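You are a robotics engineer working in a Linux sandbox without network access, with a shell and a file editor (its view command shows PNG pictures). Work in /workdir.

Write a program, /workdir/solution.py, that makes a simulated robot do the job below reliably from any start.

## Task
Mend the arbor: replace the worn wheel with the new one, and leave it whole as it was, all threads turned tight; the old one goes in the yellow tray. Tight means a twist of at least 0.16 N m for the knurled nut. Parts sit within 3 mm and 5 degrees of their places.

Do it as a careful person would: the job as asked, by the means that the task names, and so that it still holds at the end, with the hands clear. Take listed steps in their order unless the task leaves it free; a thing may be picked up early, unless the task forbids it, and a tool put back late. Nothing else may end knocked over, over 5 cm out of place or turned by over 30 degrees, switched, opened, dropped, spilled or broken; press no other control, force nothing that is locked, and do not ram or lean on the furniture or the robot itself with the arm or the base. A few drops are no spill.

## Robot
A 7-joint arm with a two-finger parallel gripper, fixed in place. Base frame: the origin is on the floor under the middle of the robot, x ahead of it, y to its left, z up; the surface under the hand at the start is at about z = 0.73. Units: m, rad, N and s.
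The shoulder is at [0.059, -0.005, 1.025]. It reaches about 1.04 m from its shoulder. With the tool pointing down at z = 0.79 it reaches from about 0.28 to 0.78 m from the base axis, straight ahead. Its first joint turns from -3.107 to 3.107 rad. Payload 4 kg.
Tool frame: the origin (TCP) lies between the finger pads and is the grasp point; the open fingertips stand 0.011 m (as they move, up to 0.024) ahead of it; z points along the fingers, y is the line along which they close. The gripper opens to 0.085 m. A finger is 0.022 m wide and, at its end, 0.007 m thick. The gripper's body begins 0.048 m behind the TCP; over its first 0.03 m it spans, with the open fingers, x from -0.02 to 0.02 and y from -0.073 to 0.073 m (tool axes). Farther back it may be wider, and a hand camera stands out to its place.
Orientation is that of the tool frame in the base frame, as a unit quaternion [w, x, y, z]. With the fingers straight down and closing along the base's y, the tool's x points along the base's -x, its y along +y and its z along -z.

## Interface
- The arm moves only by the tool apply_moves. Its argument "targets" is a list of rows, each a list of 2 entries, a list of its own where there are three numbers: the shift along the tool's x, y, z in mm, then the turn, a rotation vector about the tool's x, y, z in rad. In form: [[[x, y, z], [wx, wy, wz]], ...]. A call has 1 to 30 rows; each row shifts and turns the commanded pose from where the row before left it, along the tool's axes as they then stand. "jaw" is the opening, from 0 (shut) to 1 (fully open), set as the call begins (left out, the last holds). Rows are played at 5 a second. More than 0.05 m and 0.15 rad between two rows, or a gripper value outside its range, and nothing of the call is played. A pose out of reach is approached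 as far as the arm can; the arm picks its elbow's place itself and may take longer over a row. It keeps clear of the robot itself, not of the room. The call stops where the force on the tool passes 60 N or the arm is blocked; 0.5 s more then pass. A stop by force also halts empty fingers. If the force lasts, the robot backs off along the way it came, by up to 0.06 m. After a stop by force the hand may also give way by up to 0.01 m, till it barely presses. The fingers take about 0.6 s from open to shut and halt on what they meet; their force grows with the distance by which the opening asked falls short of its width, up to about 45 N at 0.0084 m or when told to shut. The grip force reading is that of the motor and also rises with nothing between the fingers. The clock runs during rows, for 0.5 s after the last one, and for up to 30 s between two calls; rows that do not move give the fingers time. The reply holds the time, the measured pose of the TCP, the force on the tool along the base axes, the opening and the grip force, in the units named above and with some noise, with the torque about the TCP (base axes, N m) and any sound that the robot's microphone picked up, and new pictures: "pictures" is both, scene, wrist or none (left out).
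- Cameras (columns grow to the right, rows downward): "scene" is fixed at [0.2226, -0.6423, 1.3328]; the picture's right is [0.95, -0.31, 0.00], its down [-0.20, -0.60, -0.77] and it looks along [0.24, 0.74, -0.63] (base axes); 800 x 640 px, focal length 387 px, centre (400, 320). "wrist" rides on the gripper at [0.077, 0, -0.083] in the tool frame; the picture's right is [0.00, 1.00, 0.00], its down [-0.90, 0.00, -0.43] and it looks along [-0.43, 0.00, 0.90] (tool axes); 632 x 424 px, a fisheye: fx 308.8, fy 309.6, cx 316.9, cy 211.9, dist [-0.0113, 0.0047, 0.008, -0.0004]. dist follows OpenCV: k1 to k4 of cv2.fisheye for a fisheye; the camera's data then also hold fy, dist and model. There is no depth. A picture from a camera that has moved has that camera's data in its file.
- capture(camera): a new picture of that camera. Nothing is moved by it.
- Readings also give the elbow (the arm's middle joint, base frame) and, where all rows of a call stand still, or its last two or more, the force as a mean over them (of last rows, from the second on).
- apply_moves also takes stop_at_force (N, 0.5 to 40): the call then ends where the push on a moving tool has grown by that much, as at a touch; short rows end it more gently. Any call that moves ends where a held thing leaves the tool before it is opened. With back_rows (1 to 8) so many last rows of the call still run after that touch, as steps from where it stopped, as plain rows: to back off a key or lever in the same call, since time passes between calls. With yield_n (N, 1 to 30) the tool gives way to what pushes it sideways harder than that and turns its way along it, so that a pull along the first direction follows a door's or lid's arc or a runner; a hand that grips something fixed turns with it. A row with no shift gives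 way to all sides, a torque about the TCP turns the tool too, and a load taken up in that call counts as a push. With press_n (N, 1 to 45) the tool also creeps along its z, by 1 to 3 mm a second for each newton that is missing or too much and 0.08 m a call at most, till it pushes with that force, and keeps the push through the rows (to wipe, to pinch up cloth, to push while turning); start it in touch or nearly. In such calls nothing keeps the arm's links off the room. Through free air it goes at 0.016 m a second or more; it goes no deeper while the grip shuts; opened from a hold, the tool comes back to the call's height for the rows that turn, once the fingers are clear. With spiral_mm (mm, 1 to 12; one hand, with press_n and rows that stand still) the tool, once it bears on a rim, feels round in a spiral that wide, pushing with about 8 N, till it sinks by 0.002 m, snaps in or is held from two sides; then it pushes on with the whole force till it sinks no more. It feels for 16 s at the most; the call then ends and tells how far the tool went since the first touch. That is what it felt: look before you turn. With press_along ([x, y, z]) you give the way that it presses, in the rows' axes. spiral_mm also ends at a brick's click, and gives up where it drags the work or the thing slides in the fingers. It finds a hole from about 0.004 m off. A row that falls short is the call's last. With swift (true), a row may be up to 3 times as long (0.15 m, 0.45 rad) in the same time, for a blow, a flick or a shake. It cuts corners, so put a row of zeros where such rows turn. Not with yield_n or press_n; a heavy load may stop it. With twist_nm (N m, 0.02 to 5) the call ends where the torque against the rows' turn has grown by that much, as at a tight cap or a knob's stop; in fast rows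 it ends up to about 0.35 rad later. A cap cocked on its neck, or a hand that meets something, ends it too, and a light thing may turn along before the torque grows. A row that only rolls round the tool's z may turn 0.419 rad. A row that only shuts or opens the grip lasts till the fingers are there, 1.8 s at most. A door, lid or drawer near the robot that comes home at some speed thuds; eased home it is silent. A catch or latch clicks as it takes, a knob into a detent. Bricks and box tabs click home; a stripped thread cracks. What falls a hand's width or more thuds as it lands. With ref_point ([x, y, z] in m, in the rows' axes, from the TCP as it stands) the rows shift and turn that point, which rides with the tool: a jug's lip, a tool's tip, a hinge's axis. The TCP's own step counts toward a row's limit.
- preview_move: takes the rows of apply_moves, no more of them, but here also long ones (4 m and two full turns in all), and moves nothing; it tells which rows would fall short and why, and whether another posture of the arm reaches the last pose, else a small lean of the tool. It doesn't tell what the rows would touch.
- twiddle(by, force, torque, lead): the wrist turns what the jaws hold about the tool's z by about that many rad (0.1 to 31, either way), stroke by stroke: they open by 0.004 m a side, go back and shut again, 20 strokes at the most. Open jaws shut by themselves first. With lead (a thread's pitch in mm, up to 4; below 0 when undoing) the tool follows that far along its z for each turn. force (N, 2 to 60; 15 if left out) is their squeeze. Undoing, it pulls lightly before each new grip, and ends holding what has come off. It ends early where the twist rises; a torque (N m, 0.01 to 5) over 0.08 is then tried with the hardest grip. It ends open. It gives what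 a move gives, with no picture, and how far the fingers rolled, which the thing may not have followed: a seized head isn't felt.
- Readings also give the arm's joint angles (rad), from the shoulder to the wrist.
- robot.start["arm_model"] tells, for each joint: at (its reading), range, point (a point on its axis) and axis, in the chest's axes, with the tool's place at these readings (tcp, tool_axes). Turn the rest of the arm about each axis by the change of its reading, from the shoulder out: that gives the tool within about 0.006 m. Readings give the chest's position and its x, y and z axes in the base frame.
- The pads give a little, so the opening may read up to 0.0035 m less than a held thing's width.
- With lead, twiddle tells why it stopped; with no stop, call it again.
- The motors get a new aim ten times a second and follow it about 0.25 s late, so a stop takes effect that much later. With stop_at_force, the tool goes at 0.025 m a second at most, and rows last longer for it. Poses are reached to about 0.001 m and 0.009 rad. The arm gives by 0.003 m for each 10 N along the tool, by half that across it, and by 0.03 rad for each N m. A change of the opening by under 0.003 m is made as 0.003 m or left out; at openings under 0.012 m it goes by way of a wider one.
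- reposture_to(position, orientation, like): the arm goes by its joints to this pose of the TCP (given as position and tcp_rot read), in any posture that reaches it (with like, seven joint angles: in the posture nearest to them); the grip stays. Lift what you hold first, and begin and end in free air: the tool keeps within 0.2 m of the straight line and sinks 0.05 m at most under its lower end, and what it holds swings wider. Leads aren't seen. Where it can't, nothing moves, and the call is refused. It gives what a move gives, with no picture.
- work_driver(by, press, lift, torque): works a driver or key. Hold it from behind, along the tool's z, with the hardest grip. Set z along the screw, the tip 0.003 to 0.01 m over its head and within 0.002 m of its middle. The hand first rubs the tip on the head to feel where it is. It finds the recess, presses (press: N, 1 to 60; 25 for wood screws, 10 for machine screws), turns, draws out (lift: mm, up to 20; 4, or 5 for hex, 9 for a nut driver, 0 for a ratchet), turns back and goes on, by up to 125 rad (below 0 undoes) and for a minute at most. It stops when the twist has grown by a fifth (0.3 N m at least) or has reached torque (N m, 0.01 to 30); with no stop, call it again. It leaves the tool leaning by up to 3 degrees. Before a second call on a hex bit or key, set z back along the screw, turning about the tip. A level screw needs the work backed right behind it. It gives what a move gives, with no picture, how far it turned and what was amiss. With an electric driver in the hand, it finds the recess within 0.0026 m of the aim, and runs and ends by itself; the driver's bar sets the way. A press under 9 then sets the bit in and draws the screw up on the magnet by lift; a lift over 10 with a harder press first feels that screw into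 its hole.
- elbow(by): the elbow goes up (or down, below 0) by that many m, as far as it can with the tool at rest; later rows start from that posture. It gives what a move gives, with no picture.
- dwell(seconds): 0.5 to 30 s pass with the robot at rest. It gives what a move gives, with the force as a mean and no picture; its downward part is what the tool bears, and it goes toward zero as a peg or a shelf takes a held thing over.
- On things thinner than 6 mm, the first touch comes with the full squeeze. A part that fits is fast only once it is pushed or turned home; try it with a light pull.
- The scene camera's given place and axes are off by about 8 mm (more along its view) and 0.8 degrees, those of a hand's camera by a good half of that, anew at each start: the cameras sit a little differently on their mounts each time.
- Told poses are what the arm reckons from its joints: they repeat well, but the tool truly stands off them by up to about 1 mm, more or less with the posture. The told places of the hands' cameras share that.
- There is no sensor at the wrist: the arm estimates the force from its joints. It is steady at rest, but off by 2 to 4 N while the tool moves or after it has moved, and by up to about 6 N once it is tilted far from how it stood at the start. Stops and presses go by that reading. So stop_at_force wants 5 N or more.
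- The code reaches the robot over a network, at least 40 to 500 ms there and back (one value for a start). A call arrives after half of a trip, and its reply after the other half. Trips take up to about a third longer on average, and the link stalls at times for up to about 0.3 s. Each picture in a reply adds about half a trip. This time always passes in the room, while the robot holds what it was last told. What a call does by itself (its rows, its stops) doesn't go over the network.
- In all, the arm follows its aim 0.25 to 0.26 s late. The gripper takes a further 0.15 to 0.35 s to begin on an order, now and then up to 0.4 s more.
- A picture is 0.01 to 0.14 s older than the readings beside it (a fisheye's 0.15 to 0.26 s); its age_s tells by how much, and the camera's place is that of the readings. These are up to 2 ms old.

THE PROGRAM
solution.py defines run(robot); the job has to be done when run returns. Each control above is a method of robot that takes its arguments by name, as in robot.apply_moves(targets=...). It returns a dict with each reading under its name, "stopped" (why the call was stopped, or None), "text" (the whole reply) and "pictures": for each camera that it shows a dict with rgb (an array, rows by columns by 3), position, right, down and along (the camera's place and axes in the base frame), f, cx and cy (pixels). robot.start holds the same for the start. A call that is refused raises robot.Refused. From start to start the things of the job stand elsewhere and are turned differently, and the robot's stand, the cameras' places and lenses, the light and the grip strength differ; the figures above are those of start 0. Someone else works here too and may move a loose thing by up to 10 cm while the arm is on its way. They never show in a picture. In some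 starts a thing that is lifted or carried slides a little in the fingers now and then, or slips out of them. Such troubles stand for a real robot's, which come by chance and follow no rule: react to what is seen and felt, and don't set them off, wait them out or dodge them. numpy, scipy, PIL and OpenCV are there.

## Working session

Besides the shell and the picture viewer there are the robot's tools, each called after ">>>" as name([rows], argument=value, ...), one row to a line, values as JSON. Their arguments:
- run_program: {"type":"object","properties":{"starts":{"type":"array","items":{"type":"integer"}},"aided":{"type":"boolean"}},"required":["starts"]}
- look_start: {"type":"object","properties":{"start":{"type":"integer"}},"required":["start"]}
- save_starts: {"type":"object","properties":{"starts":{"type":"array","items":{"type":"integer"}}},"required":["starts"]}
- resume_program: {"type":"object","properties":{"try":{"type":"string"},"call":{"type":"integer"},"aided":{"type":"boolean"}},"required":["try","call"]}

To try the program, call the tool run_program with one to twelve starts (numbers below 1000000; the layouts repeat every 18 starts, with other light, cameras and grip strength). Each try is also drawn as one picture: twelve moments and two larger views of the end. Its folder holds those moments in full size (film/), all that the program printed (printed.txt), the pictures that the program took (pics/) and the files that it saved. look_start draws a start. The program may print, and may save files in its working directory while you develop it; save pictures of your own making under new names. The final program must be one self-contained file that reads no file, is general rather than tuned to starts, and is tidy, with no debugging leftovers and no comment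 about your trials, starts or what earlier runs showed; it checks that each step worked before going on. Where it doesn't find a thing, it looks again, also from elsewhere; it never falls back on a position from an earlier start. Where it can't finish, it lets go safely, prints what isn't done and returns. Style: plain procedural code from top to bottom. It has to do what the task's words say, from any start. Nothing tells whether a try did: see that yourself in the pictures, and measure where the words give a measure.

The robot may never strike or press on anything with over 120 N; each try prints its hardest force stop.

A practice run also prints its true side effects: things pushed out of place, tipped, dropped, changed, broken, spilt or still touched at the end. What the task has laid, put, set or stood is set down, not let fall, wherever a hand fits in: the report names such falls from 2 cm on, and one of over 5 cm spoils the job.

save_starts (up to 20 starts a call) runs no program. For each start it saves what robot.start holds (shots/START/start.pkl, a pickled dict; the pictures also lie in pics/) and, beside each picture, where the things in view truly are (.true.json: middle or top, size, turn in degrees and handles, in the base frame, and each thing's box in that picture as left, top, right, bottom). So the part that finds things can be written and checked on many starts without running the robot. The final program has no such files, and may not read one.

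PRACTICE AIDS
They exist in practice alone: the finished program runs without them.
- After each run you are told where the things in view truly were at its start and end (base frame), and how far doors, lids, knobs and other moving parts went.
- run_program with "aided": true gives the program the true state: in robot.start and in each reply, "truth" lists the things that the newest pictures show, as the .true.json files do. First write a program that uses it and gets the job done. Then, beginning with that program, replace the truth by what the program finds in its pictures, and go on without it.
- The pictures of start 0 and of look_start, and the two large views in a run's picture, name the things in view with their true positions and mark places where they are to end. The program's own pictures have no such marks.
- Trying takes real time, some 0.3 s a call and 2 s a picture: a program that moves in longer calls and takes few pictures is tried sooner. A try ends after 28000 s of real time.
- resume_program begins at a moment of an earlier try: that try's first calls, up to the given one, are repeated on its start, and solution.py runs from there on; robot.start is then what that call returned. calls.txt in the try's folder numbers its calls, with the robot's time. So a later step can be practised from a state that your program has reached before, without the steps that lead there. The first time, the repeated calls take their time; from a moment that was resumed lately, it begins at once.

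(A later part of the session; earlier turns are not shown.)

View /tmp/a.png

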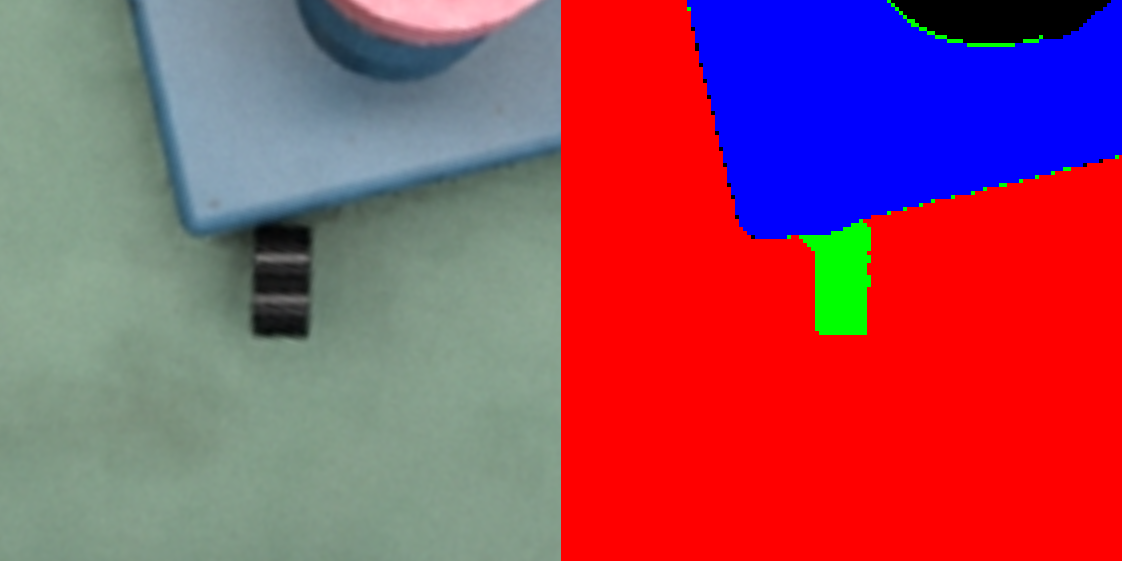

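```bash
cd /workdir/dev && wc -l main.py && cat main.py
```

```text
970 main.py
"""Mends the arbor: nut, flange and worn wheel off; new wheel, flange and nut on again.

Parts are found with the wrist camera, and each step is checked by sight or touch.
Lengths are in metres, except the outlines and colour zones, which are in millimetres.
The place of a round part is the middle of its upper face.
"""
from contextlib import suppress
from types import SimpleNamespace

import cv2
import numpy as np
from scipy.optimize import least_squares
from scipy.spatial.transform import Rotation

UP = np.array([0.0, 0.0, 1.0])
STILL = [[0, 0, 0], [0, 0, 0]]
TRIES = 8

# The robot.
FULL_OPENING = 0.085
FINGERTIP = 0.0242                       # ahead of the TCP, fingers nearly shut
WRIST = 0.3095                           # behind the TCP
REACH = 0.729                            # from shoulder to wrist
SWING = 2.4                              # turn of the hand either way
HOME = np.array([0.48, 0.0, 1.08])
CAMERA = np.array([0.077, 0.0, -0.083])
HAND_OUTLINE = np.array([[x, y, z] for x in (-0.02, 0.02) for y in np.linspace(-0.073, 0.073, 7)
                         for z in (-0.048, -0.08)] + [[x, y, -0.065] for x in (0.06, 0.1) for y in (-0.025, 0.025)])

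# The bench, and a map of it with one cell per millimetre.
TABLE = 0.73
ARBOR_HEIGHT = 0.134
THREAD_LENGTH = 0.009
STROKE_RISE = 0.0015 * SWING / np.pi     # the nut's travel in one stroke of the hand
TIGHT = 0.18                             # N m
TRAY_SIZE = np.array([0.13, 0.10])
TRAY_RIM = TABLE + 0.03
TRAY_FLOOR = TABLE + 0.004
MAP_CORNER = np.array([0.25, -0.6])
MAP = MAP_CORNER + np.stack(np.mgrid[:720, :1200], -1) / 1000
SURVEY = [(0.62, 0.0), (0.62, 0.26), (0.62, -0.26), (0.45, -0.26), (0.45, 0.0), (0.45, 0.26),
          (0.74, 0.15), (0.74, -0.15)]

# How the inside of an edge differs from its outside, as weights of red, green, blue and their spread.
LIGHTER = np.array([0.3, 0.5, 0.2, 0.0])
PINKER = np.array([0.7, -1.2, 0.5, 0.0])
REDDER = np.array([1.5, -1.0, -0.5, 0.0])
STEELIER = np.array([1.02, -1.36, 0.41, -0.5])

# depth: how far its underside is ahead of the TCP in a grip; seat: how far that is under the nut's top.
# rim: its colour and least length, seen from above when the part stands on it.
# arcs: radius, height, angles from the camera's side, contrast.  zones: radii and colour, seen from above.
NUT = SimpleNamespace(
    name="nut", radius=0.014, height=0.014, depth=0.0268, seat=0.014, rim=("black", 23),
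    arcs=[(13.6, -14, 0, 60, -LIGHTER), (13.6, 0, 120, 180, -LIGHTER)],
    zones=[(7, 11, "dark"), (19, 24, "ground")])
FLANGE = SimpleNamespace(
    name="flange", radius=0.017, height=0.012, depth=0.025, seat=0.026, rim=("shiny", 19),
    arcs=[(17, -2, 0, 55, STEELIER), (17, -2, 125, 180, STEELIER)],
    zones=[(0, 3, "dim"), (8, 14, "pale"), (20, 25, "ground")])
WORN_WHEEL = SimpleNamespace(
    name="worn wheel", radius=0.026, height=0.016, depth=0.0235, seat=0.042, rim=("brown", 44),
    arcs=[(5.6, 0.5, 0, 180, -LIGHTER), (17.4, 0.5, 0, 180, -PINKER), (26, -3, 130, 180, PINKER)],
    zones=[(8, 14, "pale"), (19, 24, "brown")])
NEW_WHEEL = SimpleNamespace(
    name="new wheel", radius=0.026, height=0.016, depth=0.0235, seat=0.042, rim=("pink", 44),
    arcs=[(5.6, 0.5, 0, 180, -LIGHTER), (17.4, 0.5, 0, 180, -PINKER), (26, 0, 125, 180, PINKER),
          (26, 0, 0, 55, PINKER + LIGHTER)],
    zones=[(8, 14, "pale"), (20, 24, "pink")])
STACK = SimpleNamespace(
    name="arbor",
    arcs=[(4.1, -0.3, 0, 180, LIGHTER), (13.6, 0.7, 110, 180, -LIGHTER), (13.6, -12.2, 0, 60, -LIGHTER),
          (26, -38.5, 0, 70, REDDER), (26, -28, 95, 125, REDDER)],
    zones=[(0, 3, "bright"), (7, 11, "dark")])

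hand = SimpleNamespace()    # robot, last reply, held part and its pose in the fingers, camera correction
bench = SimpleNamespace()   # table colour, top of the arbor, height of its stack, last known places, upset parts


class Mishap(Exception):
    """A step has not worked and may be tried again."""


# ---------------------------------------------------------------- moving

def at(point, z):
    return np.array([point[0], point[1], z])


def distance(a, b):
    return np.linalg.norm(np.asarray(a)[..., :2] - np.asarray(b)[:2], axis=-1)


def bearing(point):
    return np.arctan2(point[1] - hand.shoulder[1], point[0] - hand.shoulder[0])


def nearer_way(yaw, point):
    """Of yaw and its opposite, the one for which the hand turns less at that point."""
    return bearing(point) + (yaw - bearing(point) + np.pi / 2) % np.pi - np.pi / 2


def frame(yaw, lean=0.0):
    """Tool axes with the camera's side facing yaw and the fingers leaning that way from straight down."""
    return Rotation.from_euler("ZXY", [yaw, np.pi, lean]).as_matrix()


def tool_axes():
    w, x, y, z = hand.reply["tcp_rot"]
    return Rotation.from_quat([x, y, z, w]).as_matrix()


def attitude():
    axes = tool_axes()
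    return np.arctan2(axes[0, 1], -axes[1, 1]), np.arcsin(axes[2, 0])


def position():
    """The place of the held part, or of the TCP when the hand is empty."""
    return hand.reply["position"] + tool_axes() @ hand.offset


def overreach(tcp, axes):
    """By how much the TCP has to come inwards to be within reach; below zero if it is."""
    wrist = tcp - WRIST * axes[:, 2] - hand.shoulder
    return np.hypot(wrist[0], wrist[1]) - np.sqrt(REACH ** 2 - wrist[2] ** 2)


def within_reach(point, axes):
    """The axes, leaning no more than it takes to bring position() to the point with the upper arm ahead."""
    nudge = Rotation.from_rotvec(0.004 * frame(bearing(point))[:, 1]).as_matrix()
    for _ in range(120):
        tcp = point - axes @ hand.offset
        wrist = tcp - WRIST * axes[:, 2] - hand.shoulder
        if overreach(tcp, axes) > 0:
            axes = nudge @ axes
        elif np.hypot(wrist[0], wrist[1]) < 0.16 + 0.6 * wrist[2]:
            axes = nudge.T @ axes
        else:
            break
    return axes


def safe_height():
    """The height at which the fingers, and what they hold, pass over the arbor."""
    return bench.top[2] + 0.012 + (hand.part.height if hand.part else FINGERTIP)


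def set_held(part, offset=(0, 0, 0), pitch=0.0):
    """Notes what is in the fingers, where, and at which lean of the tool it is to be set down."""
    hand.part, hand.offset, hand.pitch, hand.width = part, np.array(offset, float), pitch, hand.reply["width"]


def play(rows, **options):
    """Plays the rows and tells whether they were stopped."""
    for first in range(0, len(rows), 30):
        hand.reply = hand.robot.apply_moves(targets=rows[first:first + 30], **options)
        part = hand.part
        if part and (hand.reply["width"] < hand.width - 0.0025 or "left the tool" in str(hand.reply["stopped"])):
            hand.reply = hand.robot.apply_moves(targets=[STILL] * 4, jaw=0.0)
            bench.places[part.name], bench.stack = position(), None
            bench.upset.add(part.name)
            hand.width = hand.reply["width"]
            if hand.width < 0.008:
                set_held(None)
            raise Mishap(f"the {part.name} slipped " + ("in" if hand.part else "out of") + " the fingers")
        if hand.reply["stopped"]:
            return True
    return False


def go(point, yaw=None, lean=0.0, step=0.035, **options):
    """Moves position() in a straight line, and tells whether one of the options stopped it."""
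    start, tcp, axes = position(), np.array(hand.reply["position"]), tool_axes()
    old = np.array(attitude())
    hand.aim = hand.aim if yaw is None else (yaw, lean)
    new = np.array(hand.aim)
    count = int(max(np.linalg.norm(point - start) / step, np.linalg.norm(new - old) / 0.135)) + 1
    rows = []
    for share in np.arange(1, count + 1) / count:
        waypoint = start + share * (point - start)
        next_axes = within_reach(waypoint, frame(*(old + share * (new - old))))
        next_tcp = waypoint - next_axes @ hand.offset
        shift, turn = axes.T @ (next_tcp - tcp), Rotation.from_matrix(axes.T @ next_axes).as_rotvec()
        pieces = int(max(np.linalg.norm(shift) / 0.049, np.linalg.norm(turn) / 0.149)) + 1
        rows += [[(1000 * shift / pieces).tolist(), (turn / pieces).tolist()]] * pieces
        tcp, axes = next_tcp, next_axes
    stopped = play(rows + [STILL], **options)
    if stopped and not options:
        raise Mishap("the arm was stopped on its way")
    return stopped


def rise():
    if position()[2] < safe_height() - 0.003:
        go(at(position(), safe_height()))


def straighten():
    """Brings the arm into a posture from which the hand can turn far either way."""
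    x, y, z, w = Rotation.from_matrix(frame(0.0)).as_quat()
    hand.reply = hand.robot.reposture_to(position=HOME.tolist(), orientation=[w, x, y, z],
                                         like=[0, 0.25, 0, 1.45, 0, 1.45, 0])
    hand.aim = 0.0, 0.0


def travel(point, yaw, lean=0.0):
    """Goes up, across and down to the point; an arm whose shoulder or wrist has folded over is first set right."""
    rise()
    if hand.reply["joint angles"][1] < -0.1 or abs(hand.reply["joint angles"][4]) > 1.7:
        go(HOME, 0.0)
        with suppress(hand.robot.Refused):
            straighten()
    go(at(point, max(point[2], safe_height())), yaw, lean)
    if point[2] < safe_height():
        go(point, yaw, lean)


def lower(z, beyond=0.006):
    """Goes gently down to a touch that is expected at height z, and returns the height reached."""
    for _ in range(3):
        before = position()[2]
        stopped = go(at(position(), z - beyond), step=0.003, stop_at_force=7)
        if not stopped or position()[2] < z + 0.002 or position()[2] > before - 0.001:
            break
    return position()[2]


def roll(angle, lift=0.0, step=0.4, **options):
    """Turns the upright hand on the spot, anticlockwise from above, rising by lift half-way."""
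    count = int(abs(angle) / step) + 1
    rows = [[[0, 0, 0], [0, 0, -angle / count]]] * count
    if lift:
        rows.insert(count // 2, [[0, 0, -1000 * lift], [0, 0, 0]])
    stopped = play(rows + [STILL], **options)
    hand.aim = attitude()[0], 0.0
    return stopped


def set_opening(width):
    play([STILL], jaw=min(1.0, width / FULL_OPENING))


def grip(part, width=None):
    set_opening(0.0)
    if abs(hand.reply["width"] - ((width or 2 * part.radius) - 0.001)) > 0.003:
        set_opening(2 * part.radius + 0.014)
        raise Mishap(f"the fingers did not close on the {part.name}")


def carry(part, offset):
    """Eases the grip for carrying, since a hard one flicks a sliding part away."""
    set_opening(hand.reply["width"] - 0.004)
    set_held(part, offset)


def release(part):
    set_held(None)
    set_opening(2 * part.radius + 0.011)


# ---------------------------------------------------------------- seeing

def snap():
    """A wrist picture, with the row from which on the fingers or their load hide the view."""
    picture = dict(hand.robot.capture(camera="wrist")["pictures"]["wrist"])
    smooth = cv2.GaussianBlur(picture["rgb"].astype(np.float32), (0, 0), 0.8)
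    picture["image"] = np.dstack([smooth, smooth.std(-1)])
    corner = [hand.part.radius + 0.005, 0, hand.part.height] if hand.part else [0.016, 0.04, 0.014]
    picture["last_row"] = project(picture, position() + tool_axes() @ corner, hand.mount)[1]
    return picture


def look(point, z):
    """A picture from straight above the point, with position() at height z."""
    if not hand.part and hand.reply["width"] < FULL_OPENING - 0.003:
        rise()
        set_opening(FULL_OPENING)
    yaw, lean = bearing(point), 0.0 if hand.part else 0.2
    travel(at(point - (frame(yaw, lean) @ (CAMERA - [0.015, 0, 0]))[:len(point)], z), yaw, lean)
    return snap()


def project(picture, points, mount):
    """Pixels of the points; mount corrects the camera's told place (3 numbers) and axes (3 more)."""
    told = np.array([picture["right"], picture["down"], picture["along"]]).T
    ray = (points - picture["position"] - told @ mount[:3]) @ (told @ Rotation.from_rotvec(mount[3:]).as_matrix())
    aside = np.hypot(ray[..., 0], ray[..., 1]) + 1e-12
    angle = np.arctan2(aside, ray[..., 2])
    scale = angle * np.polyval([*picture["dist"][::-1], 1], angle ** 2) / aside
    return np.stack([picture["cx"] + picture["f"] * ray[..., 0] * scale,
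                     picture["cy"] + picture["fy"] * ray[..., 1] * scale], -1)


def sample(picture, pixels):
    return cv2.remap(picture["image"], pixels.astype(np.float32), None, cv2.INTER_LINEAR,
                     borderMode=cv2.BORDER_REPLICATE)


def colour_map(picture, z):
    """Lays the picture on the map at height z and sorts its colours by how they differ from the table's."""
    pixels = project(picture, np.dstack([MAP, np.full(MAP.shape[:2], z)]), hand.mount)
    seen = (pixels[..., 1] > 2) & (pixels[..., 1] < picture["last_row"])
    seen &= np.hypot(pixels[..., 0] - picture["cx"], pixels[..., 1] - picture["cy"]) < 0.93 * picture["cx"]
    r, g, b, _ = np.moveaxis(np.log(sample(picture, pixels) + 8), -1, 0)
    if bench.tint is None:
        bench.tint = np.median((r - g)[seen]), np.median((b - g)[seen])
    red, blue = r - g - bench.tint[0], b - g - bench.tint[1]
    glare = r > np.log(253)
    table = seen & (np.abs(red) < 0.1) & (np.abs(blue) < 0.1) & ~glare
    light = g - np.median(g[table if table.any() else seen])
    plain = ~table & (red > 0.04) & (red < 0.36) & (blue > -0.12) & (blue - red < 0.12)
    washed_out = glare & (red < 0.36) & (blue > -0.03)
    colours = {
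        "table": table & (light > -0.9),
        "wood": ((red > 0.2) & (blue < -0.1) | glare & (blue < -0.03)) & (blue > -0.5) & (light > -0.6),
        "yellow": blue < -0.5,
        "blue": (blue > 0.12) & (blue - red > 0.12) & ~glare,
        "pink": (red > 0.24) & (blue > -0.05) & (red + light / 2 > 0.3) | washed_out & (r > g + 0.04),
        "brown": (red > 0.22) & (blue > -0.1) & (red + light / 2 < 0.33),
        "pale": plain & (light > -0.4) | washed_out,
        "dark": plain & (light < -0.15),
        "bright": light > -0.2,
        "dim": light < -0.1,
    }
    colours["ground"] = colours["table"] | colours["wood"] | colours["yellow"] | colours["blue"]
    colours["black"] = ~colours["ground"] & (red < 0.36) & (light < -0.4)
    colours["shiny"] = colours["pale"] | colours["black"] & (cv2.blur(1.0 * colours["pale"], (15, 15)) > 0.05)
    return {name: (mask & seen).astype(np.uint8) for name, mask in colours.items()}


def cell(points):
    index = np.rint((points[..., :2] - MAP_CORNER) * 1000).astype(int)
    return np.clip(index[..., 0], 0, MAP.shape[0] - 1), np.clip(index[..., 1], 0, MAP.shape[1] - 1)


def best_cell(score):
    return MAP[np.unravel_index(np.argmax(score), score.shape)]


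def zone_score(colours, zones):
    """For each cell, how well the rings around it have the colours of the zones."""
    radius = np.hypot(*np.mgrid[-30:31, -30:31])
    score = 1.0
    for inner, outer, colour in zones:
        ring = ((radius >= inner) & (radius <= outer)).astype(np.float32)
< truncated lines 349-627 >
...mits()
    for _ in range(14):
        grip(NUT)
        start = position()[2]
        roll(last - attitude()[0], lift=0.0045)
        if position()[2] > start + 0.003:
            return
        height = min(height + STROKE_RISE, position()[2])
        release(NUT)
        roll(first - attitude()[0])
        go(at(bench.top, height), first)
    raise Mishap("the nut does not come off")


def lift_off(part):
    """Lifts the part off the spindle and turns the hand so that, if it falls, it rolls along the table."""
    height = stack_height()
    bench.stack = None
    if part is NUT:
        reach_for_stack(part, height, swing_limits()[0])
        unscrew(height - part.height + part.depth)
    else:
        reach_for_stack(part, max(height, seated_height(part)), bearing(bench.top))
        grip(part)
    carry(part, [0, 0, part.depth - part.height])
    if go(at(position(), safe_height()), step=0.005, stop_at_force=20):
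        release(part)
        raise Mishap(f"the {part.name} sticks on the spindle")
    go(at(bench.top, safe_height()), bearing(bench.top))


def set_down(place, floor, yaw):
    """Sets the held part down, level, on a floor of that height."""
    part = hand.part
    top = at(place, floor + part.height)
    on_the_spot = distance(top, position()) < 0.03 and abs(yaw - attitude()[0]) < 0.1
    (go if on_the_spot else travel)(top + 0.045 * UP, yaw, hand.pitch)
    if lower(top[2], beyond=0.012) > top[2] + 0.014:
        raise Mishap(f"something is in the way of the {part.name}")
    bench.places[part.name] = position()
    release(part)
    rise()


def free_place():
    """A free piece of the table near the arbor."""
    for turn in (0.0, -0.9, 0.9, -1.6, 1.6):
        view = bench.top - 0.16 * frame(bearing(bench.top) + turn)[:, 0]
        free = cv2.medianBlur(colour_map(look(view[:2], safe_height()), TABLE)["table"], 5)
        room = cv2.distanceTransform(free, cv2.DIST_L2, 5) / 1000
        room *= (distance(MAP, bench.top) > 0.135) & (np.abs(distance(MAP, hand.shoulder) - 0.49) < 0.15)
        place = best_cell(np.minimum(room, 0.07) - 0.05 * distance(MAP, view))
        if room[cell(place)] > 0.045:
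            return place
    raise Mishap("there is no free room on the table")


def turning_yaw(place):
    """The yaw at which the hand can lean far either way, clear of the arbor and of the robot itself."""
    def room(yaw):
        arm = at(place, 0.0) + np.outer(np.linspace(-0.26, 0.18, 12), frame(yaw)[:, 0])
        reach = distance(arm, hand.shoulder)
        return min(distance(arm, bench.top).min(), reach.min() - 0.2, 0.82 - reach.max(), 0.14)

    return max(bearing(place) + np.linspace(-2, 2, 41), key=lambda yaw: room(yaw) - 0.002 * abs(yaw - bearing(place)))


def park(place=None):
    place = free_place() if place is None else place
    set_down(place, TABLE, turning_yaw(place) if abs(hand.pitch) > 0.1 else attitude()[0])


def tray_place():
    """The tray's middle, and the yaw of a hand that closes along it."""
    middle, yaw, whole = tray_outline(search("tray", spot_tray)[1])
    if not whole:
        raise Mishap("the tray is not in full view")
    return middle, yaw


def lay_in_tray(place=None):
    middle, yaw = tray_place() if place is None else place
    set_down(middle, TRAY_FLOOR, yaw)
    bench.upset.discard(WORN_WHEEL.name)


def take_off(part):
    """Takes the part off the spindle; the worn wheel goes in the tray, the others on the table."""
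    place = None
    if not hand.part and is_on_spindle(part):
        place = tray_place() if part is WORN_WHEEL else free_place()
        lift_off(part)
    if hand.part is WORN_WHEEL:
        lay_in_tray(place)
    elif hand.part:
        park(place)
    if is_on_spindle(part):
        raise Mishap(f"the {part.name} is still on the spindle")


def grip_point(part, middle, yaw, lean, square=0.0):
    """Where the TCP grips the part; a hand that is not square to it takes it with the pads' lower corners."""
    along = frame(yaw, 0.6 * lean + 0.4 * square)[:, 2]
    return middle - along * (part.depth - part.height / 2) + 0.008 * abs(lean - square) * UP


def plan_grip(part, middle, axis, overview):
    """The TCP, yaw and lean that best grip the part: in reach, square to it and clear of other things."""
    colours, away = colour_map(overview, middle[2]), distance(MAP, middle) - part.radius
    raised = middle[2] - part.height / 2 > TABLE + 0.005
    level = colours["table"] | (colours["wood"] | colours["pale"] & ~colours["dim"]) * raised
    ground = max(level, colours["yellow"], colours["blue"], key=lambda mask: mask[away < 0.015].sum())
    free = cv2.morphologyEx((ground | (away < 0.003)).astype(np.uint8), cv2.MORPH_CLOSE, np.ones((5, 5)))
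    room = cv2.distanceTransform(free, cv2.DIST_L2, 5)
    pads = np.array([[x, side * (part.radius + y), 0] for x in np.linspace(-0.011, 0.011, 5)
                     for y in (0.006, 0.014) for side in (1, -1)])
    plans = []
    for yaw in bearing(middle) + np.arange(-50, 51) * 0.06:
        upright = frame(yaw)
        square, askew = -np.arcsin(axis @ upright[:, 0]), abs(axis @ upright[:, 1])
        if axis[2] < 0.5:
            square, askew = 0.0, min(askew, abs(axis @ upright[:, 0]) + 0.06)
        cost = (80 * askew + abs(yaw - bearing(middle)) - min(room[cell(middle + pads @ upright.T)].min(), 10)
                + sum(10 * np.cos(yaw - failed) ** 20 for failed in bench.blocked))
        for lean in square + np.arange(-10, 11) * 0.05:
            tcp, axes = grip_point(part, middle, yaw, lean, square), frame(yaw, lean)
            body = tcp + HAND_OUTLINE @ axes.T
            fouls = body[:, 2] < np.where(distance(body, bench.top) < 0.04, bench.top[2] + 0.01, TABLE + 0.02)
            if overreach(tcp - 0.05 * axes[:, 2], axes) < 0 and overreach(tcp, axes) < 0 and not fouls.any():
                plans.append((cost + 25 * abs(lean - square), tcp, yaw, lean))
    if not plans:
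        raise Mishap(f"the {part.name} lies where the hand cannot get at it")
    return min(plans, key=lambda plan: plan[0])[1:]


def close_in(part, place, tcp, yaw, lean, width=None):
    """Comes in along the fingers and grips the part, which is at that place."""
    back = -0.045 * frame(yaw, lean)[:, 2]
    set_opening(2 * part.radius + 0.012)
    go(tcp + back, yaw, lean)
    for _ in range(2):
        if not go(tcp, yaw, lean, step=0.004, stop_at_force=7):
            break
    if position()[2] > tcp[2] + 0.003:
        bench.blocked.append(yaw)
        bench.upset.add(part.name)
        go(tcp + back, yaw, lean)
        raise Mishap(f"the fingers do not get round the {part.name}")
    grip(part, width)
    bench.blocked.clear()
    carry(part, tool_axes().T @ (place - position()) * [1, 0, 1])


def tip(part, middle, yaw, lean, by, place, width=None):
    """Grips the part and sets it down at the place, on its rim, with the hand's lean changed by that much."""
    tcp = grip_point(part, middle, yaw, lean)
    travel(tcp - 0.055 * frame(yaw, lean)[:, 2], yaw, lean)
    close_in(part, middle, tcp, yaw, lean, width)
    set_held(part, hand.offset + frame(0.0, lean + by).T @ UP * (part.height - part.radius), lean + by)
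    park(place)


def turn_over():
    """Turns the held part over on the table: on to its rim, and from there on to its other face."""
    part, place = hand.part, free_place()
    park(place)
    tip(part, at(bench.places[part.name], TABLE + part.height / 2), turning_yaw(place), -0.55, 1.55, place)
    tip(part, at(place, TABLE + part.radius), turning_yaw(place), 0.0, 0.8, place)


def lay_flat(part):
    """Tips over a part that stands on its rim; if it can be had only by its faces, it is first stood in the open."""
    place = free_place()
    for _ in range(2):
        overview = search(part.name, lambda picture: standing_outline(picture, part)[0])[1]
        found, axis = standing_outline(overview, part)
        middle = at(found, TABLE + part.radius)
        _, yaw, lean = plan_grip(part, middle, axis, overview)
        if abs(axis @ frame(yaw)[:, 1]) < 0.7:
            return tip(part, middle, yaw, lean, 0.8 if lean < 0.25 else -0.8, place)
        tip(part, middle, yaw, lean, -lean, place, width=part.height)


def pick_up(part):
    """Finds the part wherever it lies, takes a second look from just above it and grips it."""
    try:
        found, overview = search(part.name, lambda picture: spot_part(picture, part))
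    except Mishap:
        if part.name not in bench.upset:
            raise
        lay_flat(part)
        found, overview = search(part.name, lambda picture: spot_part(picture, part))
    pictures, place = [overview], at(found, TABLE + 0.004 + part.height)
    for _ in range(4):
        place, axis, quality = fit_lying(part, pictures, place)
        if quality < 0.5:
            raise Mishap(f"the {part.name} is not where it was seen")
        tcp, yaw, lean = plan_grip(part, place - axis * part.height / 2, axis, overview)
        if len(pictures) > 1 and np.abs(np.subtract(attitude(), (yaw, lean))).max() < 0.3:
            break
        travel(tcp - 0.055 * frame(yaw, lean)[:, 2], yaw, lean)
        pictures.append(snap())
    close_in(part, place, tcp, yaw, lean)
    axis = tool_axes().T @ axis
    hand.pitch = np.arctan2(axis[0], -axis[2])
    go(position() - 0.045 * tool_axes()[:, 2])
    if part is FLANGE and part.name in bench.upset and shows_flat_face(pictures[-1], place):
        turn_over()
        raise Mishap("the flange lay upside down")


def slide_on():
    """Slides the held part down the spindle; the nut is turned until its thread has caught."""
    part = hand.part
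    rest = seated_height(part) + (THREAD_LENGTH if part is NUT else 0.0)
    above = at(bench.top, bench.top[2] + part.height + 0.007)
    travel(at(above, safe_height()), bearing(above), hand.pitch)
    go(at(above, safe_height()), bearing(above) + np.pi / 2 - 2 * hand.pitch, hand.pitch)
    if not check_grip():
        bench.upset.add(part.name)
        park()
        raise Mishap(f"the {part.name} has shifted in the fingers")
    go(above, attitude()[0], hand.pitch)
    go(above, attitude()[0], hand.pitch)
    bench.stack = None
    if lower(rest) > rest + 0.003:
        play([STILL] * 2, press_n=10, spiral_mm=6)
        if lower(rest) > rest + 0.003:
            park()
            raise Mishap(f"the {part.name} does not go on the spindle")
    if part is NUT:
        set_opening(0.0)
        go(position() - 0.0025 * UP, swing_limits()[0], hand.pitch, twist_nm=1.0)
        start = position()
        go(start + 0.004 * UP)
        if position()[2] > start[2] + 0.0025 or start[2] < rest - THREAD_LENGTH / 2:
            if part.name in bench.upset:
                turn_over()
            raise Mishap("the nut's thread has not caught")
        go(position() - 0.003 * UP)
    release(part)


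def put_on(part):
    """Puts the part on the spindle and feels that it sits there."""
    highest = seated_height(part) + (THREAD_LENGTH if part is NUT else 0.0) + 0.002
    if hand.part and abs(hand.pitch) > 0.6:
        park()
    if not hand.part and not is_on_spindle(part):
        pick_up(part)
    if hand.part:
        slide_on()
    if not is_on_spindle(part):
        raise Mishap(f"the {part.name} is not on the spindle")
    if stack_height() > highest:
        lift_off(part)
        park()
        raise Mishap(f"the {part.name} did not sit right")


def tighten():
    """Runs the nut down and turns it on slowly, until the change of torque on letting go has twice shown it tight."""
    first, last = swing_limits()
    reach_for_stack(NUT, stack_height(), last)
    bench.stack, height, times_tight = None, position()[2], 0
    for _ in range(18):
        grip(NUT)
        if roll(first + 0.8 - attitude()[0], lift=-0.8 * STROKE_RISE, twist_nm=0.25):
            roll(-0.76, step=0.04)
            torque = hand.reply["wrist_torque"][2]
            release(NUT)
            times_tight += torque - hand.reply["wrist_torque"][2] > TIGHT
            if times_tight == 2:
                break
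        else:
            release(NUT)
            height = max(height - 0.8 * STROKE_RISE, bench.top[2] - NUT.height + NUT.depth)
        roll(last - attitude()[0])
        go(at(bench.top, height), last)
    if times_tight < 2:
        raise Mishap("the nut does not come tight")
    if abs(stack_height() - bench.top[2]) > 0.002:
        raise Mishap("the nut does not sit at its old height")


def stow_worn_wheel(fallen_will_do):
    """Looks into the tray, and fetches the worn wheel if it is not there or has not been set down properly."""
    for _ in range(2):
        if hand.part:
            lay_in_tray()
        middle, picture = search("tray", spot_tray)
        found = spot_part(picture, WORN_WHEEL)
        if found is not None and (fallen_will_do or WORN_WHEEL.name not in bench.upset):
            across, along, _ = np.abs(at(found - middle, 0) @ frame(tray_outline(picture)[1]))
            if np.all([along, across] < TRAY_SIZE / 2 - 0.02):
                return
        pick_up(WORN_WHEEL)
    raise Mishap("the worn wheel is not in the tray")


def let_go():
    """Sets down whatever is held, and takes the hand clear."""
    try:
        if hand.part:
            park()
    except Mishap:
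        if hand.part:
            go(at(position(), TABLE), step=0.003, stop_at_force=7)
    set_held(None)
    set_opening(hand.reply["width"] + 0.012)
    rise()
    go(position() + 0.08 * UP - 0.1 * frame(bearing(position()))[:, 0])


def run(robot):
    joints = np.array(robot.start["arm_model"]["point"]) + robot.start["chest position"]
    hand.robot, hand.reply, hand.shoulder, hand.mount = robot, robot.start, at(joints[0], joints[1, 2]), np.zeros(6)
    hand.aim = 0.0, 0.0
    set_held(None)
    bench.tint, bench.top, bench.stack = None, np.array([0, 0, TABLE + ARBOR_HEIGHT]), None
    bench.places, bench.upset, bench.blocked = {}, set(), []
    steps = [
        ("get ready", straighten),
        ("find the things", take_stock),
        ("measure the arbor", measure_arbor),
        ("take the nut off", take_off, NUT),
        ("take the flange off", take_off, FLANGE),
        ("take the worn wheel off", take_off, WORN_WHEEL),
        ("put the worn wheel in the tray", stow_worn_wheel, True),
        ("put the new wheel on", put_on, NEW_WHEEL),
        ("put the flange on", put_on, FLANGE),
        ("put the nut on", put_on, NUT),
        ("tighten the nut", tighten),
        ("check the tray", stow_worn_wheel, False),
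    ]
    try:
        while steps:
            retry(*steps[0][1:])
            steps.pop(0)
        print("Done: the new wheel is on, the nut is tight and the worn wheel is in the tray.")
    except (Mishap, robot.Refused) as reason:
        print(f"Stopped: {reason}. Not done: " + ", ".join(step[0] for step in steps) + ".")
    try:
        let_go()
    except (Mishap, robot.Refused) as reason:
        print(f"The hand could not be taken clear: {reason}.")
```

```bash
cd /workdir/dev && sed -n 345,630p main.py; cat build.sh; cat t20.py
```

```text
    for inner, outer, colour in zones:
        ring = ((radius >= inner) & (radius <= outer)).astype(np.float32)
        score = score * cv2.filter2D(colours[colour], cv2.CV_32F, ring / ring.sum())
    return score


def largest_patch(mask):
    """The map points of the largest solid patch, or None if there is none of some size."""
    solid = cv2.morphologyEx(mask, cv2.MORPH_OPEN, np.ones((11, 11)))
    count, labels, stats, _ = cv2.connectedComponentsWithStats(solid)
    if count < 2 or stats[1:, cv2.CC_STAT_AREA].max() < 2500:
        return None
    return MAP[labels == 1 + np.argmax(stats[1:, cv2.CC_STAT_AREA])].astype(np.float32)


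def spot_arbor(picture):
    """The bright tip of the spindle in the dark nut, above the blue base."""
    base = largest_patch(colour_map(picture, TABLE + 0.012)["blue"])
    if base is None:
        return None
    score = zone_score(colour_map(picture, TABLE + ARBOR_HEIGHT), STACK.zones) * (distance(MAP, base.mean(0)) < 0.07)
    return best_cell(cv2.blur(score, (3, 3))) if score.max() > 0.3 else None


def tray_outline(picture):
    """The tray's middle, the yaw of a hand that closes along it, and whether all of it was seen."""
    patch = largest_patch(colour_map(picture, TRAY_RIM)["yellow"])
    if patch is None:
        return None, None, False
    middle, size, angle = cv2.minAreaRect(patch)
    yaw = np.radians(angle) + (np.pi / 2 if size[0] > size[1] else 0.0)
    whole = np.abs(sorted(size, reverse=True) - TRAY_SIZE).max() < 0.015
    return np.array(middle), nearer_way(yaw, middle), whole


def spot_tray(picture):
    return tray_outline(picture)[0]


def spot_part(picture, part):
    """The best match of the part's colours that also has its outline."""
    z = TABLE + 0.004 + part.height
    score = cv2.blur(zone_score(colour_map(picture, z), part.zones), (5, 5))
    eye = picture["position"]
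    for height in bench.top[2] - np.arange(0, 0.06, 0.01):
        scale = (eye[2] - z) / (eye[2] - height)
        score[distance(MAP, eye + scale * (bench.top - eye)) < 0.018 * scale] = 0
    for _ in range(5):
        if score.max() < 0.5:
            break
        place = best_cell(score)
        if fit_lying(part, [picture], at(place, z), slack=6)[2] > min(0.5 / score.max(), 0.82):
            return place
        score[distance(MAP, place) < 0.03] = 0
    return None


def standing_outline(picture, part):
    """The middle and the axis of the nearest patch that looks like the part on its rim and is not part of a lead."""
    colours, eye = colour_map(picture, TABLE + part.radius), picture["position"]
    colour, shortest = part.rim
    patches = cv2.morphologyEx(cv2.medianBlur(colours[colour], 5), cv2.MORPH_OPEN, np.ones((5, 5)))
    found = []
    for contour in cv2.findContours(patches, cv2.RETR_LIST, cv2.CHAIN_APPROX_SIMPLE)[0]:
        middle, size, angle = cv2.minAreaRect(MAP[contour[:, 0, 1], contour[:, 0, 0]].astype(np.float32))
        axis = frame(np.radians(angle))[:, 1 if size[0] > size[1] else 0]
        slant = 2 * part.radius * distance(middle, eye) / (eye[2] - TABLE)
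        ends = np.outer(part.radius + np.arange(2, 14) / 1000, np.cross(axis, UP))
        ends = ends[:, None] + np.outer([-0.003, 0, 0.003], axis)
        joined = min(1 - colours["ground"][cell(at(middle, 0) + side * ends)].min(1).mean() for side in (1, -1))
        if (shortest / 1000 < max(size) < 2 * part.radius + 0.003 + slant / 4
                and part.height - 0.005 < min(size) < part.height + 0.004 + slant
                and joined < 0.25 and distance(middle, bench.top) > 0.045):
            found.append((np.array(middle), axis))
    return min(found, key=lambda patch: distance(patch[0], eye), default=(None, None))


def shows_flat_face(picture, place):
    """Tells the flange's evenly lit underside from its dome, which mirrors the room."""
    x, y = np.mgrid[-14:15, -14:15] / 1000
    ring = np.stack([x, y, 0 * x], -1)[np.abs(np.hypot(x, y) - 0.011) < 0.003]
    light = np.log(sample(picture, project(picture, place + ring[None], hand.mount))[0, :, 1] + 8)
    slope = ring + UP
    return np.std(light - slope @ np.linalg.lstsq(slope, light, rcond=None)[0]) < 0.075


def search(name, spot):
    """Looks where the thing was last seen, then all over the table; returns its place and a picture from above it."""
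    near, far = safe_height() + 0.03, safe_height() + 0.13
    views = [(place, far) for place in SURVEY]
    if name in bench.places:
        views = [(bench.places[name], near), (bench.places[name], far)] + views
    for place, z in views:
        for _ in range(4):
            picture = look(np.array(place[:2]), z)
            found = spot(picture)
            if found is None:
                break
            if z == near and distance(found, place) < 0.02:
                bench.places[name] = found
                return found, picture
            place, z = found, near
    raise Mishap(f"the {name} is nowhere to be seen")


def arc_points(arcs):
    """Rows of radius, height, angle and contrast weights, spread along the arcs."""
    points = []
    for radius, height, first, last, contrast in arcs:
        count = max(6, int(np.radians(last - first) * max(radius, 6) / 1.5))
        for angle in np.radians(first + (last - first) * (np.arange(count) + 0.5) / count):
            points += [[radius / 1000, height / 1000, side * angle, *contrast] for side in (1, -1)]
    return np.array(points)


def axis_of(state):
    return np.array([state[3], state[4], 1.0]) / np.linalg.norm([state[3], state[4], 1.0])


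def outline(picture, points, state, turn=0.0, grow=1.0):
    """Pixels of a part's arcs; state holds its place (3 numbers), its slope (2) and the camera's mount (6)."""
    axis = axis_of(state)
    across = np.cross(axis, picture["position"] - state[:3])
    across /= np.linalg.norm(across)
    radius, height, angle = grow * points[:, 0:1], points[:, 1:2], points[:, 2:3] + turn
    rim = radius * (np.cos(angle) * np.cross(across, axis) + np.sin(angle) * across)
    return project(picture, state[:3] + height * axis + rim, state[5:])


def trace_edges(picture, points, state, span, slack):
    """Finds the edges within span pixels of the outline, after sliding that by up to slack pixels."""
    pixels = outline(picture, points, state)
    normals = (outline(picture, points, state, turn=0.01) - pixels)[:, ::-1] * [1, -1]
    normals /= np.linalg.norm(normals, axis=1, keepdims=True)
    normals *= np.sign(((outline(picture, points, state, grow=1.01) - pixels) * normals).sum(1, keepdims=True))

    def contrast(places):
        step = sample(picture, places - normals[:, None]) - sample(picture, places + normals[:, None])
        return (step * points[:, None, 3:]).sum(-1)

    slides = np.mgrid[-slack:slack + 1, -slack:slack + 1].reshape(2, -1).T
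    merit = np.tanh(contrast(pixels[:, None] + slides) / 25).mean(0)
    pixels = pixels + slides[np.argmax(merit)]
    span = min(span, round(np.ptp(pixels, axis=0).max() / 10))
    steps = np.arange(-span, span + 0.01, 0.25)
    profile = contrast(pixels[:, None] + steps[:, None] * normals[:, None])
    peak, strength = steps[profile.argmax(1)], profile.max(1)
    share = np.maximum(profile - 0.7 * strength[:, None], 0) * (np.abs(steps - peak[:, None]) < 2)
    offsets = (share * steps).sum(1) / (share.sum(1) + 1e-9)
    weights = (np.abs(peak) < span) * (strength > 4) * np.tanh(strength / 15)
    return pixels + offsets[:, None] * normals, normals, weights


def fit(part, pictures, place, axis, doubt, slack=20):
    """Fits the part's arcs to the pictures; doubt gives the uncertainty of the leading entries of the state.

    Returns the state and the share of the outline that lies on edges in the worst picture.
    """
    points, doubt = arc_points(part.arcs), np.array(doubt)
    guess = np.r_[place, axis[:2] / axis[2], hand.mount]
    change = np.zeros(len(doubt))

    def state_of(change):
        return guess + np.pad(change * doubt, (0, len(guess) - len(doubt)))

    def misses(change):
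        return np.array([((outline(picture, points, state_of(change)) - pixels) * normals).sum(1)
                         for picture, (pixels, normals, _) in zip(pictures, edges)])

    for span in (7, 4, 3, 2):
        edges = [trace_edges(picture, points, state_of(change), span, slack) for picture in pictures]
        weights = np.array([weight for _, _, weight in edges])
        change = least_squares(lambda c: np.r_[np.arcsinh(misses(c) * weights).ravel(), 2 * c], change, max_nfev=15).x
        slack = 0
    return state_of(change), ((weights > 0) * (np.abs(misses(change)) < 1.3)).mean(1).min()


def fit_lying(part, pictures, place, slack=20):
    """The place and axis of a lying part, and the quality of the fit; only the wheels show whether they lean."""
    axes, doubt = [UP], [0.01, 0.01, 0.006, 0.02, 0.02]
    if part.radius > 0.02:
        axes += [frame(yaw, lean) @ -UP for lean in (0.3, 0.75) for yaw in np.arange(6) * np.pi / 3]
        doubt[3:] = 0.2, 0.2
    fits = [fit(part, pictures, place, axis, doubt, slack) for axis in axes]
    state, quality = max(fits, key=lambda found: found[1] - 0.2 * np.hypot(*found[0][3:5]))
    return state[:3], axis_of(state) if np.hypot(*state[3:5]) > 0.08 else UP, quality


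def check_grip():
    """Measures how the held part lies in the fingers, and tells whether it could be made out."""
    part, axes = hand.part, tool_axes()
    expected_axis = -frame(attitude()[0], attitude()[1] - hand.pitch)[:, 2]
    state, quality = fit(part, [snap()], position(), expected_axis, [0.004] * 3 + [0.05] * 2)
    if quality < 0.5:
        return False
    offset, axis = axes.T @ (state[:3] - hand.reply["position"]), axes.T @ axis_of(state)
    set_held(part, offset * [1, 0, 1], np.arctan2(axis[0], -axis[2]))
    return True


# ---------------------------------------------------------------- the steps

def retry(step, *arguments):
    """Repeats a step that has gone wrong; each step picks up from the state in which it finds things."""
    for _ in range(TRIES - 1):
        try:
            return step(*arguments)
        except Mishap as mishap:
            print(f"Trying again: {mishap}.")
    return step(*arguments)


def take_stock():
    """Makes sure that the arbor, the tray and the new wheel are all there."""
    spotters = {"arbor": spot_arbor, "tray": spot_tray, NEW_WHEEL.name: lambda picture: spot_part(picture, NEW_WHEEL)}
    for place in SURVEY:
        picture = look(np.array(place), safe_height() + 0.13)
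        for name in spotters.keys() - bench.places.keys():
            found = spotters[name](picture)
            if found is not None:
                bench.places[name] = found
        if len(bench.places) == len(spotters):
            return
    raise Mishap("no sight of the " + " and the ".join(spotters.keys() - bench.places.keys()))


def measure_arbor():
    """Finds the spindle from all round, which also shows how the camera sits, and feels the nut's height."""
    top = at(search("arbor", spot_arbor)[0], TABLE + ARBOR_HEIGHT)
    pictures = [look(top[:2] + [-0.04, aside], safe_height() + 0.13) for aside in (-0.12, 0.12)]
    for turn, aside in ((-2.1, 0), (-0.8, -0.04), (0, 0), (0.8, 0.04), (2.1, 0)):
        travel(at(top, safe_height()) + frame(bearing(top)) @ [-abs(aside) / 4, -aside, 0], bearing(top) + turn)
        pictures.append(snap())
    mount_doubt = [1e-6] * 2 + [0.004] * 3 + [0.006] * 3
    state, quality = fit(STACK, pictures, top, UP, [0.01, 0.01, 0.004] + mount_doubt, slack=28)
    if quality < 0.5:
        raise Mishap("the spindle could not be made out")
    bench.top, bench.stack = state[:3], None
    felt = stack_height()
    if abs(felt - bench.top[2]) > 0.008:
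        raise Mishap("the nut is not where it was seen")
    state, _ = fit(STACK, pictures, at(state, felt), UP, [0.01, 0.01, 0.0001] + mount_doubt, slack=28)
    bench.top, hand.mount = state[:3], state[5:]


def stack_height():
    """Feels how high the parts on the spindle reach, with a fingertip on either side of it."""
    if bench.stack is None:
        rise()
        set_opening(0.018)
        travel(at(bench.top, safe_height()), np.clip(attitude()[0], *swing_limits()))
        bench.stack = lower(bench.top[2] - WORN_WHEEL.seat + FINGERTIP) - FINGERTIP
        go(position() + 0.003 * UP)
    return bench.stack


def swing_limits():
    return bearing(bench.top) - SWING, bearing(bench.top) + SWING


def seated_height(part):
    return bench.top[2] - part.seat + part.height


def is_on_spindle(part):
    return stack_height() > seated_height(part) - part.height / 2


def reach_for_stack(part, height, yaw):
    """Puts the open fingers round the part on the spindle whose top is at that height."""
    tcp = at(bench.top, height - part.height + part.depth)
    rise()
    set_opening(2 * part.radius + 0.012)
    travel(at(tcp, height + FINGERTIP + 0.006), yaw)
    if lower(tcp[2], beyond=0.0) > tcp[2] + 0.002:
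        raise Mishap(f"the fingers do not get round the {part.name}")


def unscrew(height):
    """Turns the nut off stroke by stroke, pulling lightly to feel when it is free; height is the TCP's."""
    first, last = swing_limits()
    for _ in range(14):
        grip(NUT)
        start = position()[2]
        roll(last - attitude()[0], lift=0.0045)
        if position()[2] > start + 0.003:
#!/bin/bash
cd /workdir/dev; cat main.py devlog.py "$@" > ../solution.py; python3 -c "import ast;ast.parse(open('/workdir/solution.py').read())"
import os
from tr import *
for dd in sorted(glob.glob('/workdir/runs/03[0-9]_start*')+glob.glob('/workdir/runs/02[1-4]_start*')):
    if not os.path.exists(dd+'/log.pkl'): continue
    d,L=rd(dd.split('/')[-1]); C=[e for e in L if e['kind']=='call' and 'tighten' in e['chain']]
    out=[]; tq=[]
    for e in C:
        if e['chain'][-2]=='roll' and 'twist_nm' in e['kw']:
            st=e['reply']['stopped']; tq=[]
            out.append('|'+(st.split()[3].rstrip(':') if st else '-'))
        elif e['chain'][-2]=='roll' and e['reply']['width']<0.03: tq.append(e['reply']['wrist_torque'][2])
        elif 'release' in e['chain'] and tq:
            out.append('('+','.join('%.2f'%(t-e['reply']['wrist_torque'][2]) for t in tq)+')'); tq=[]
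    if out: print(dd[-13:],''.join(out))
```

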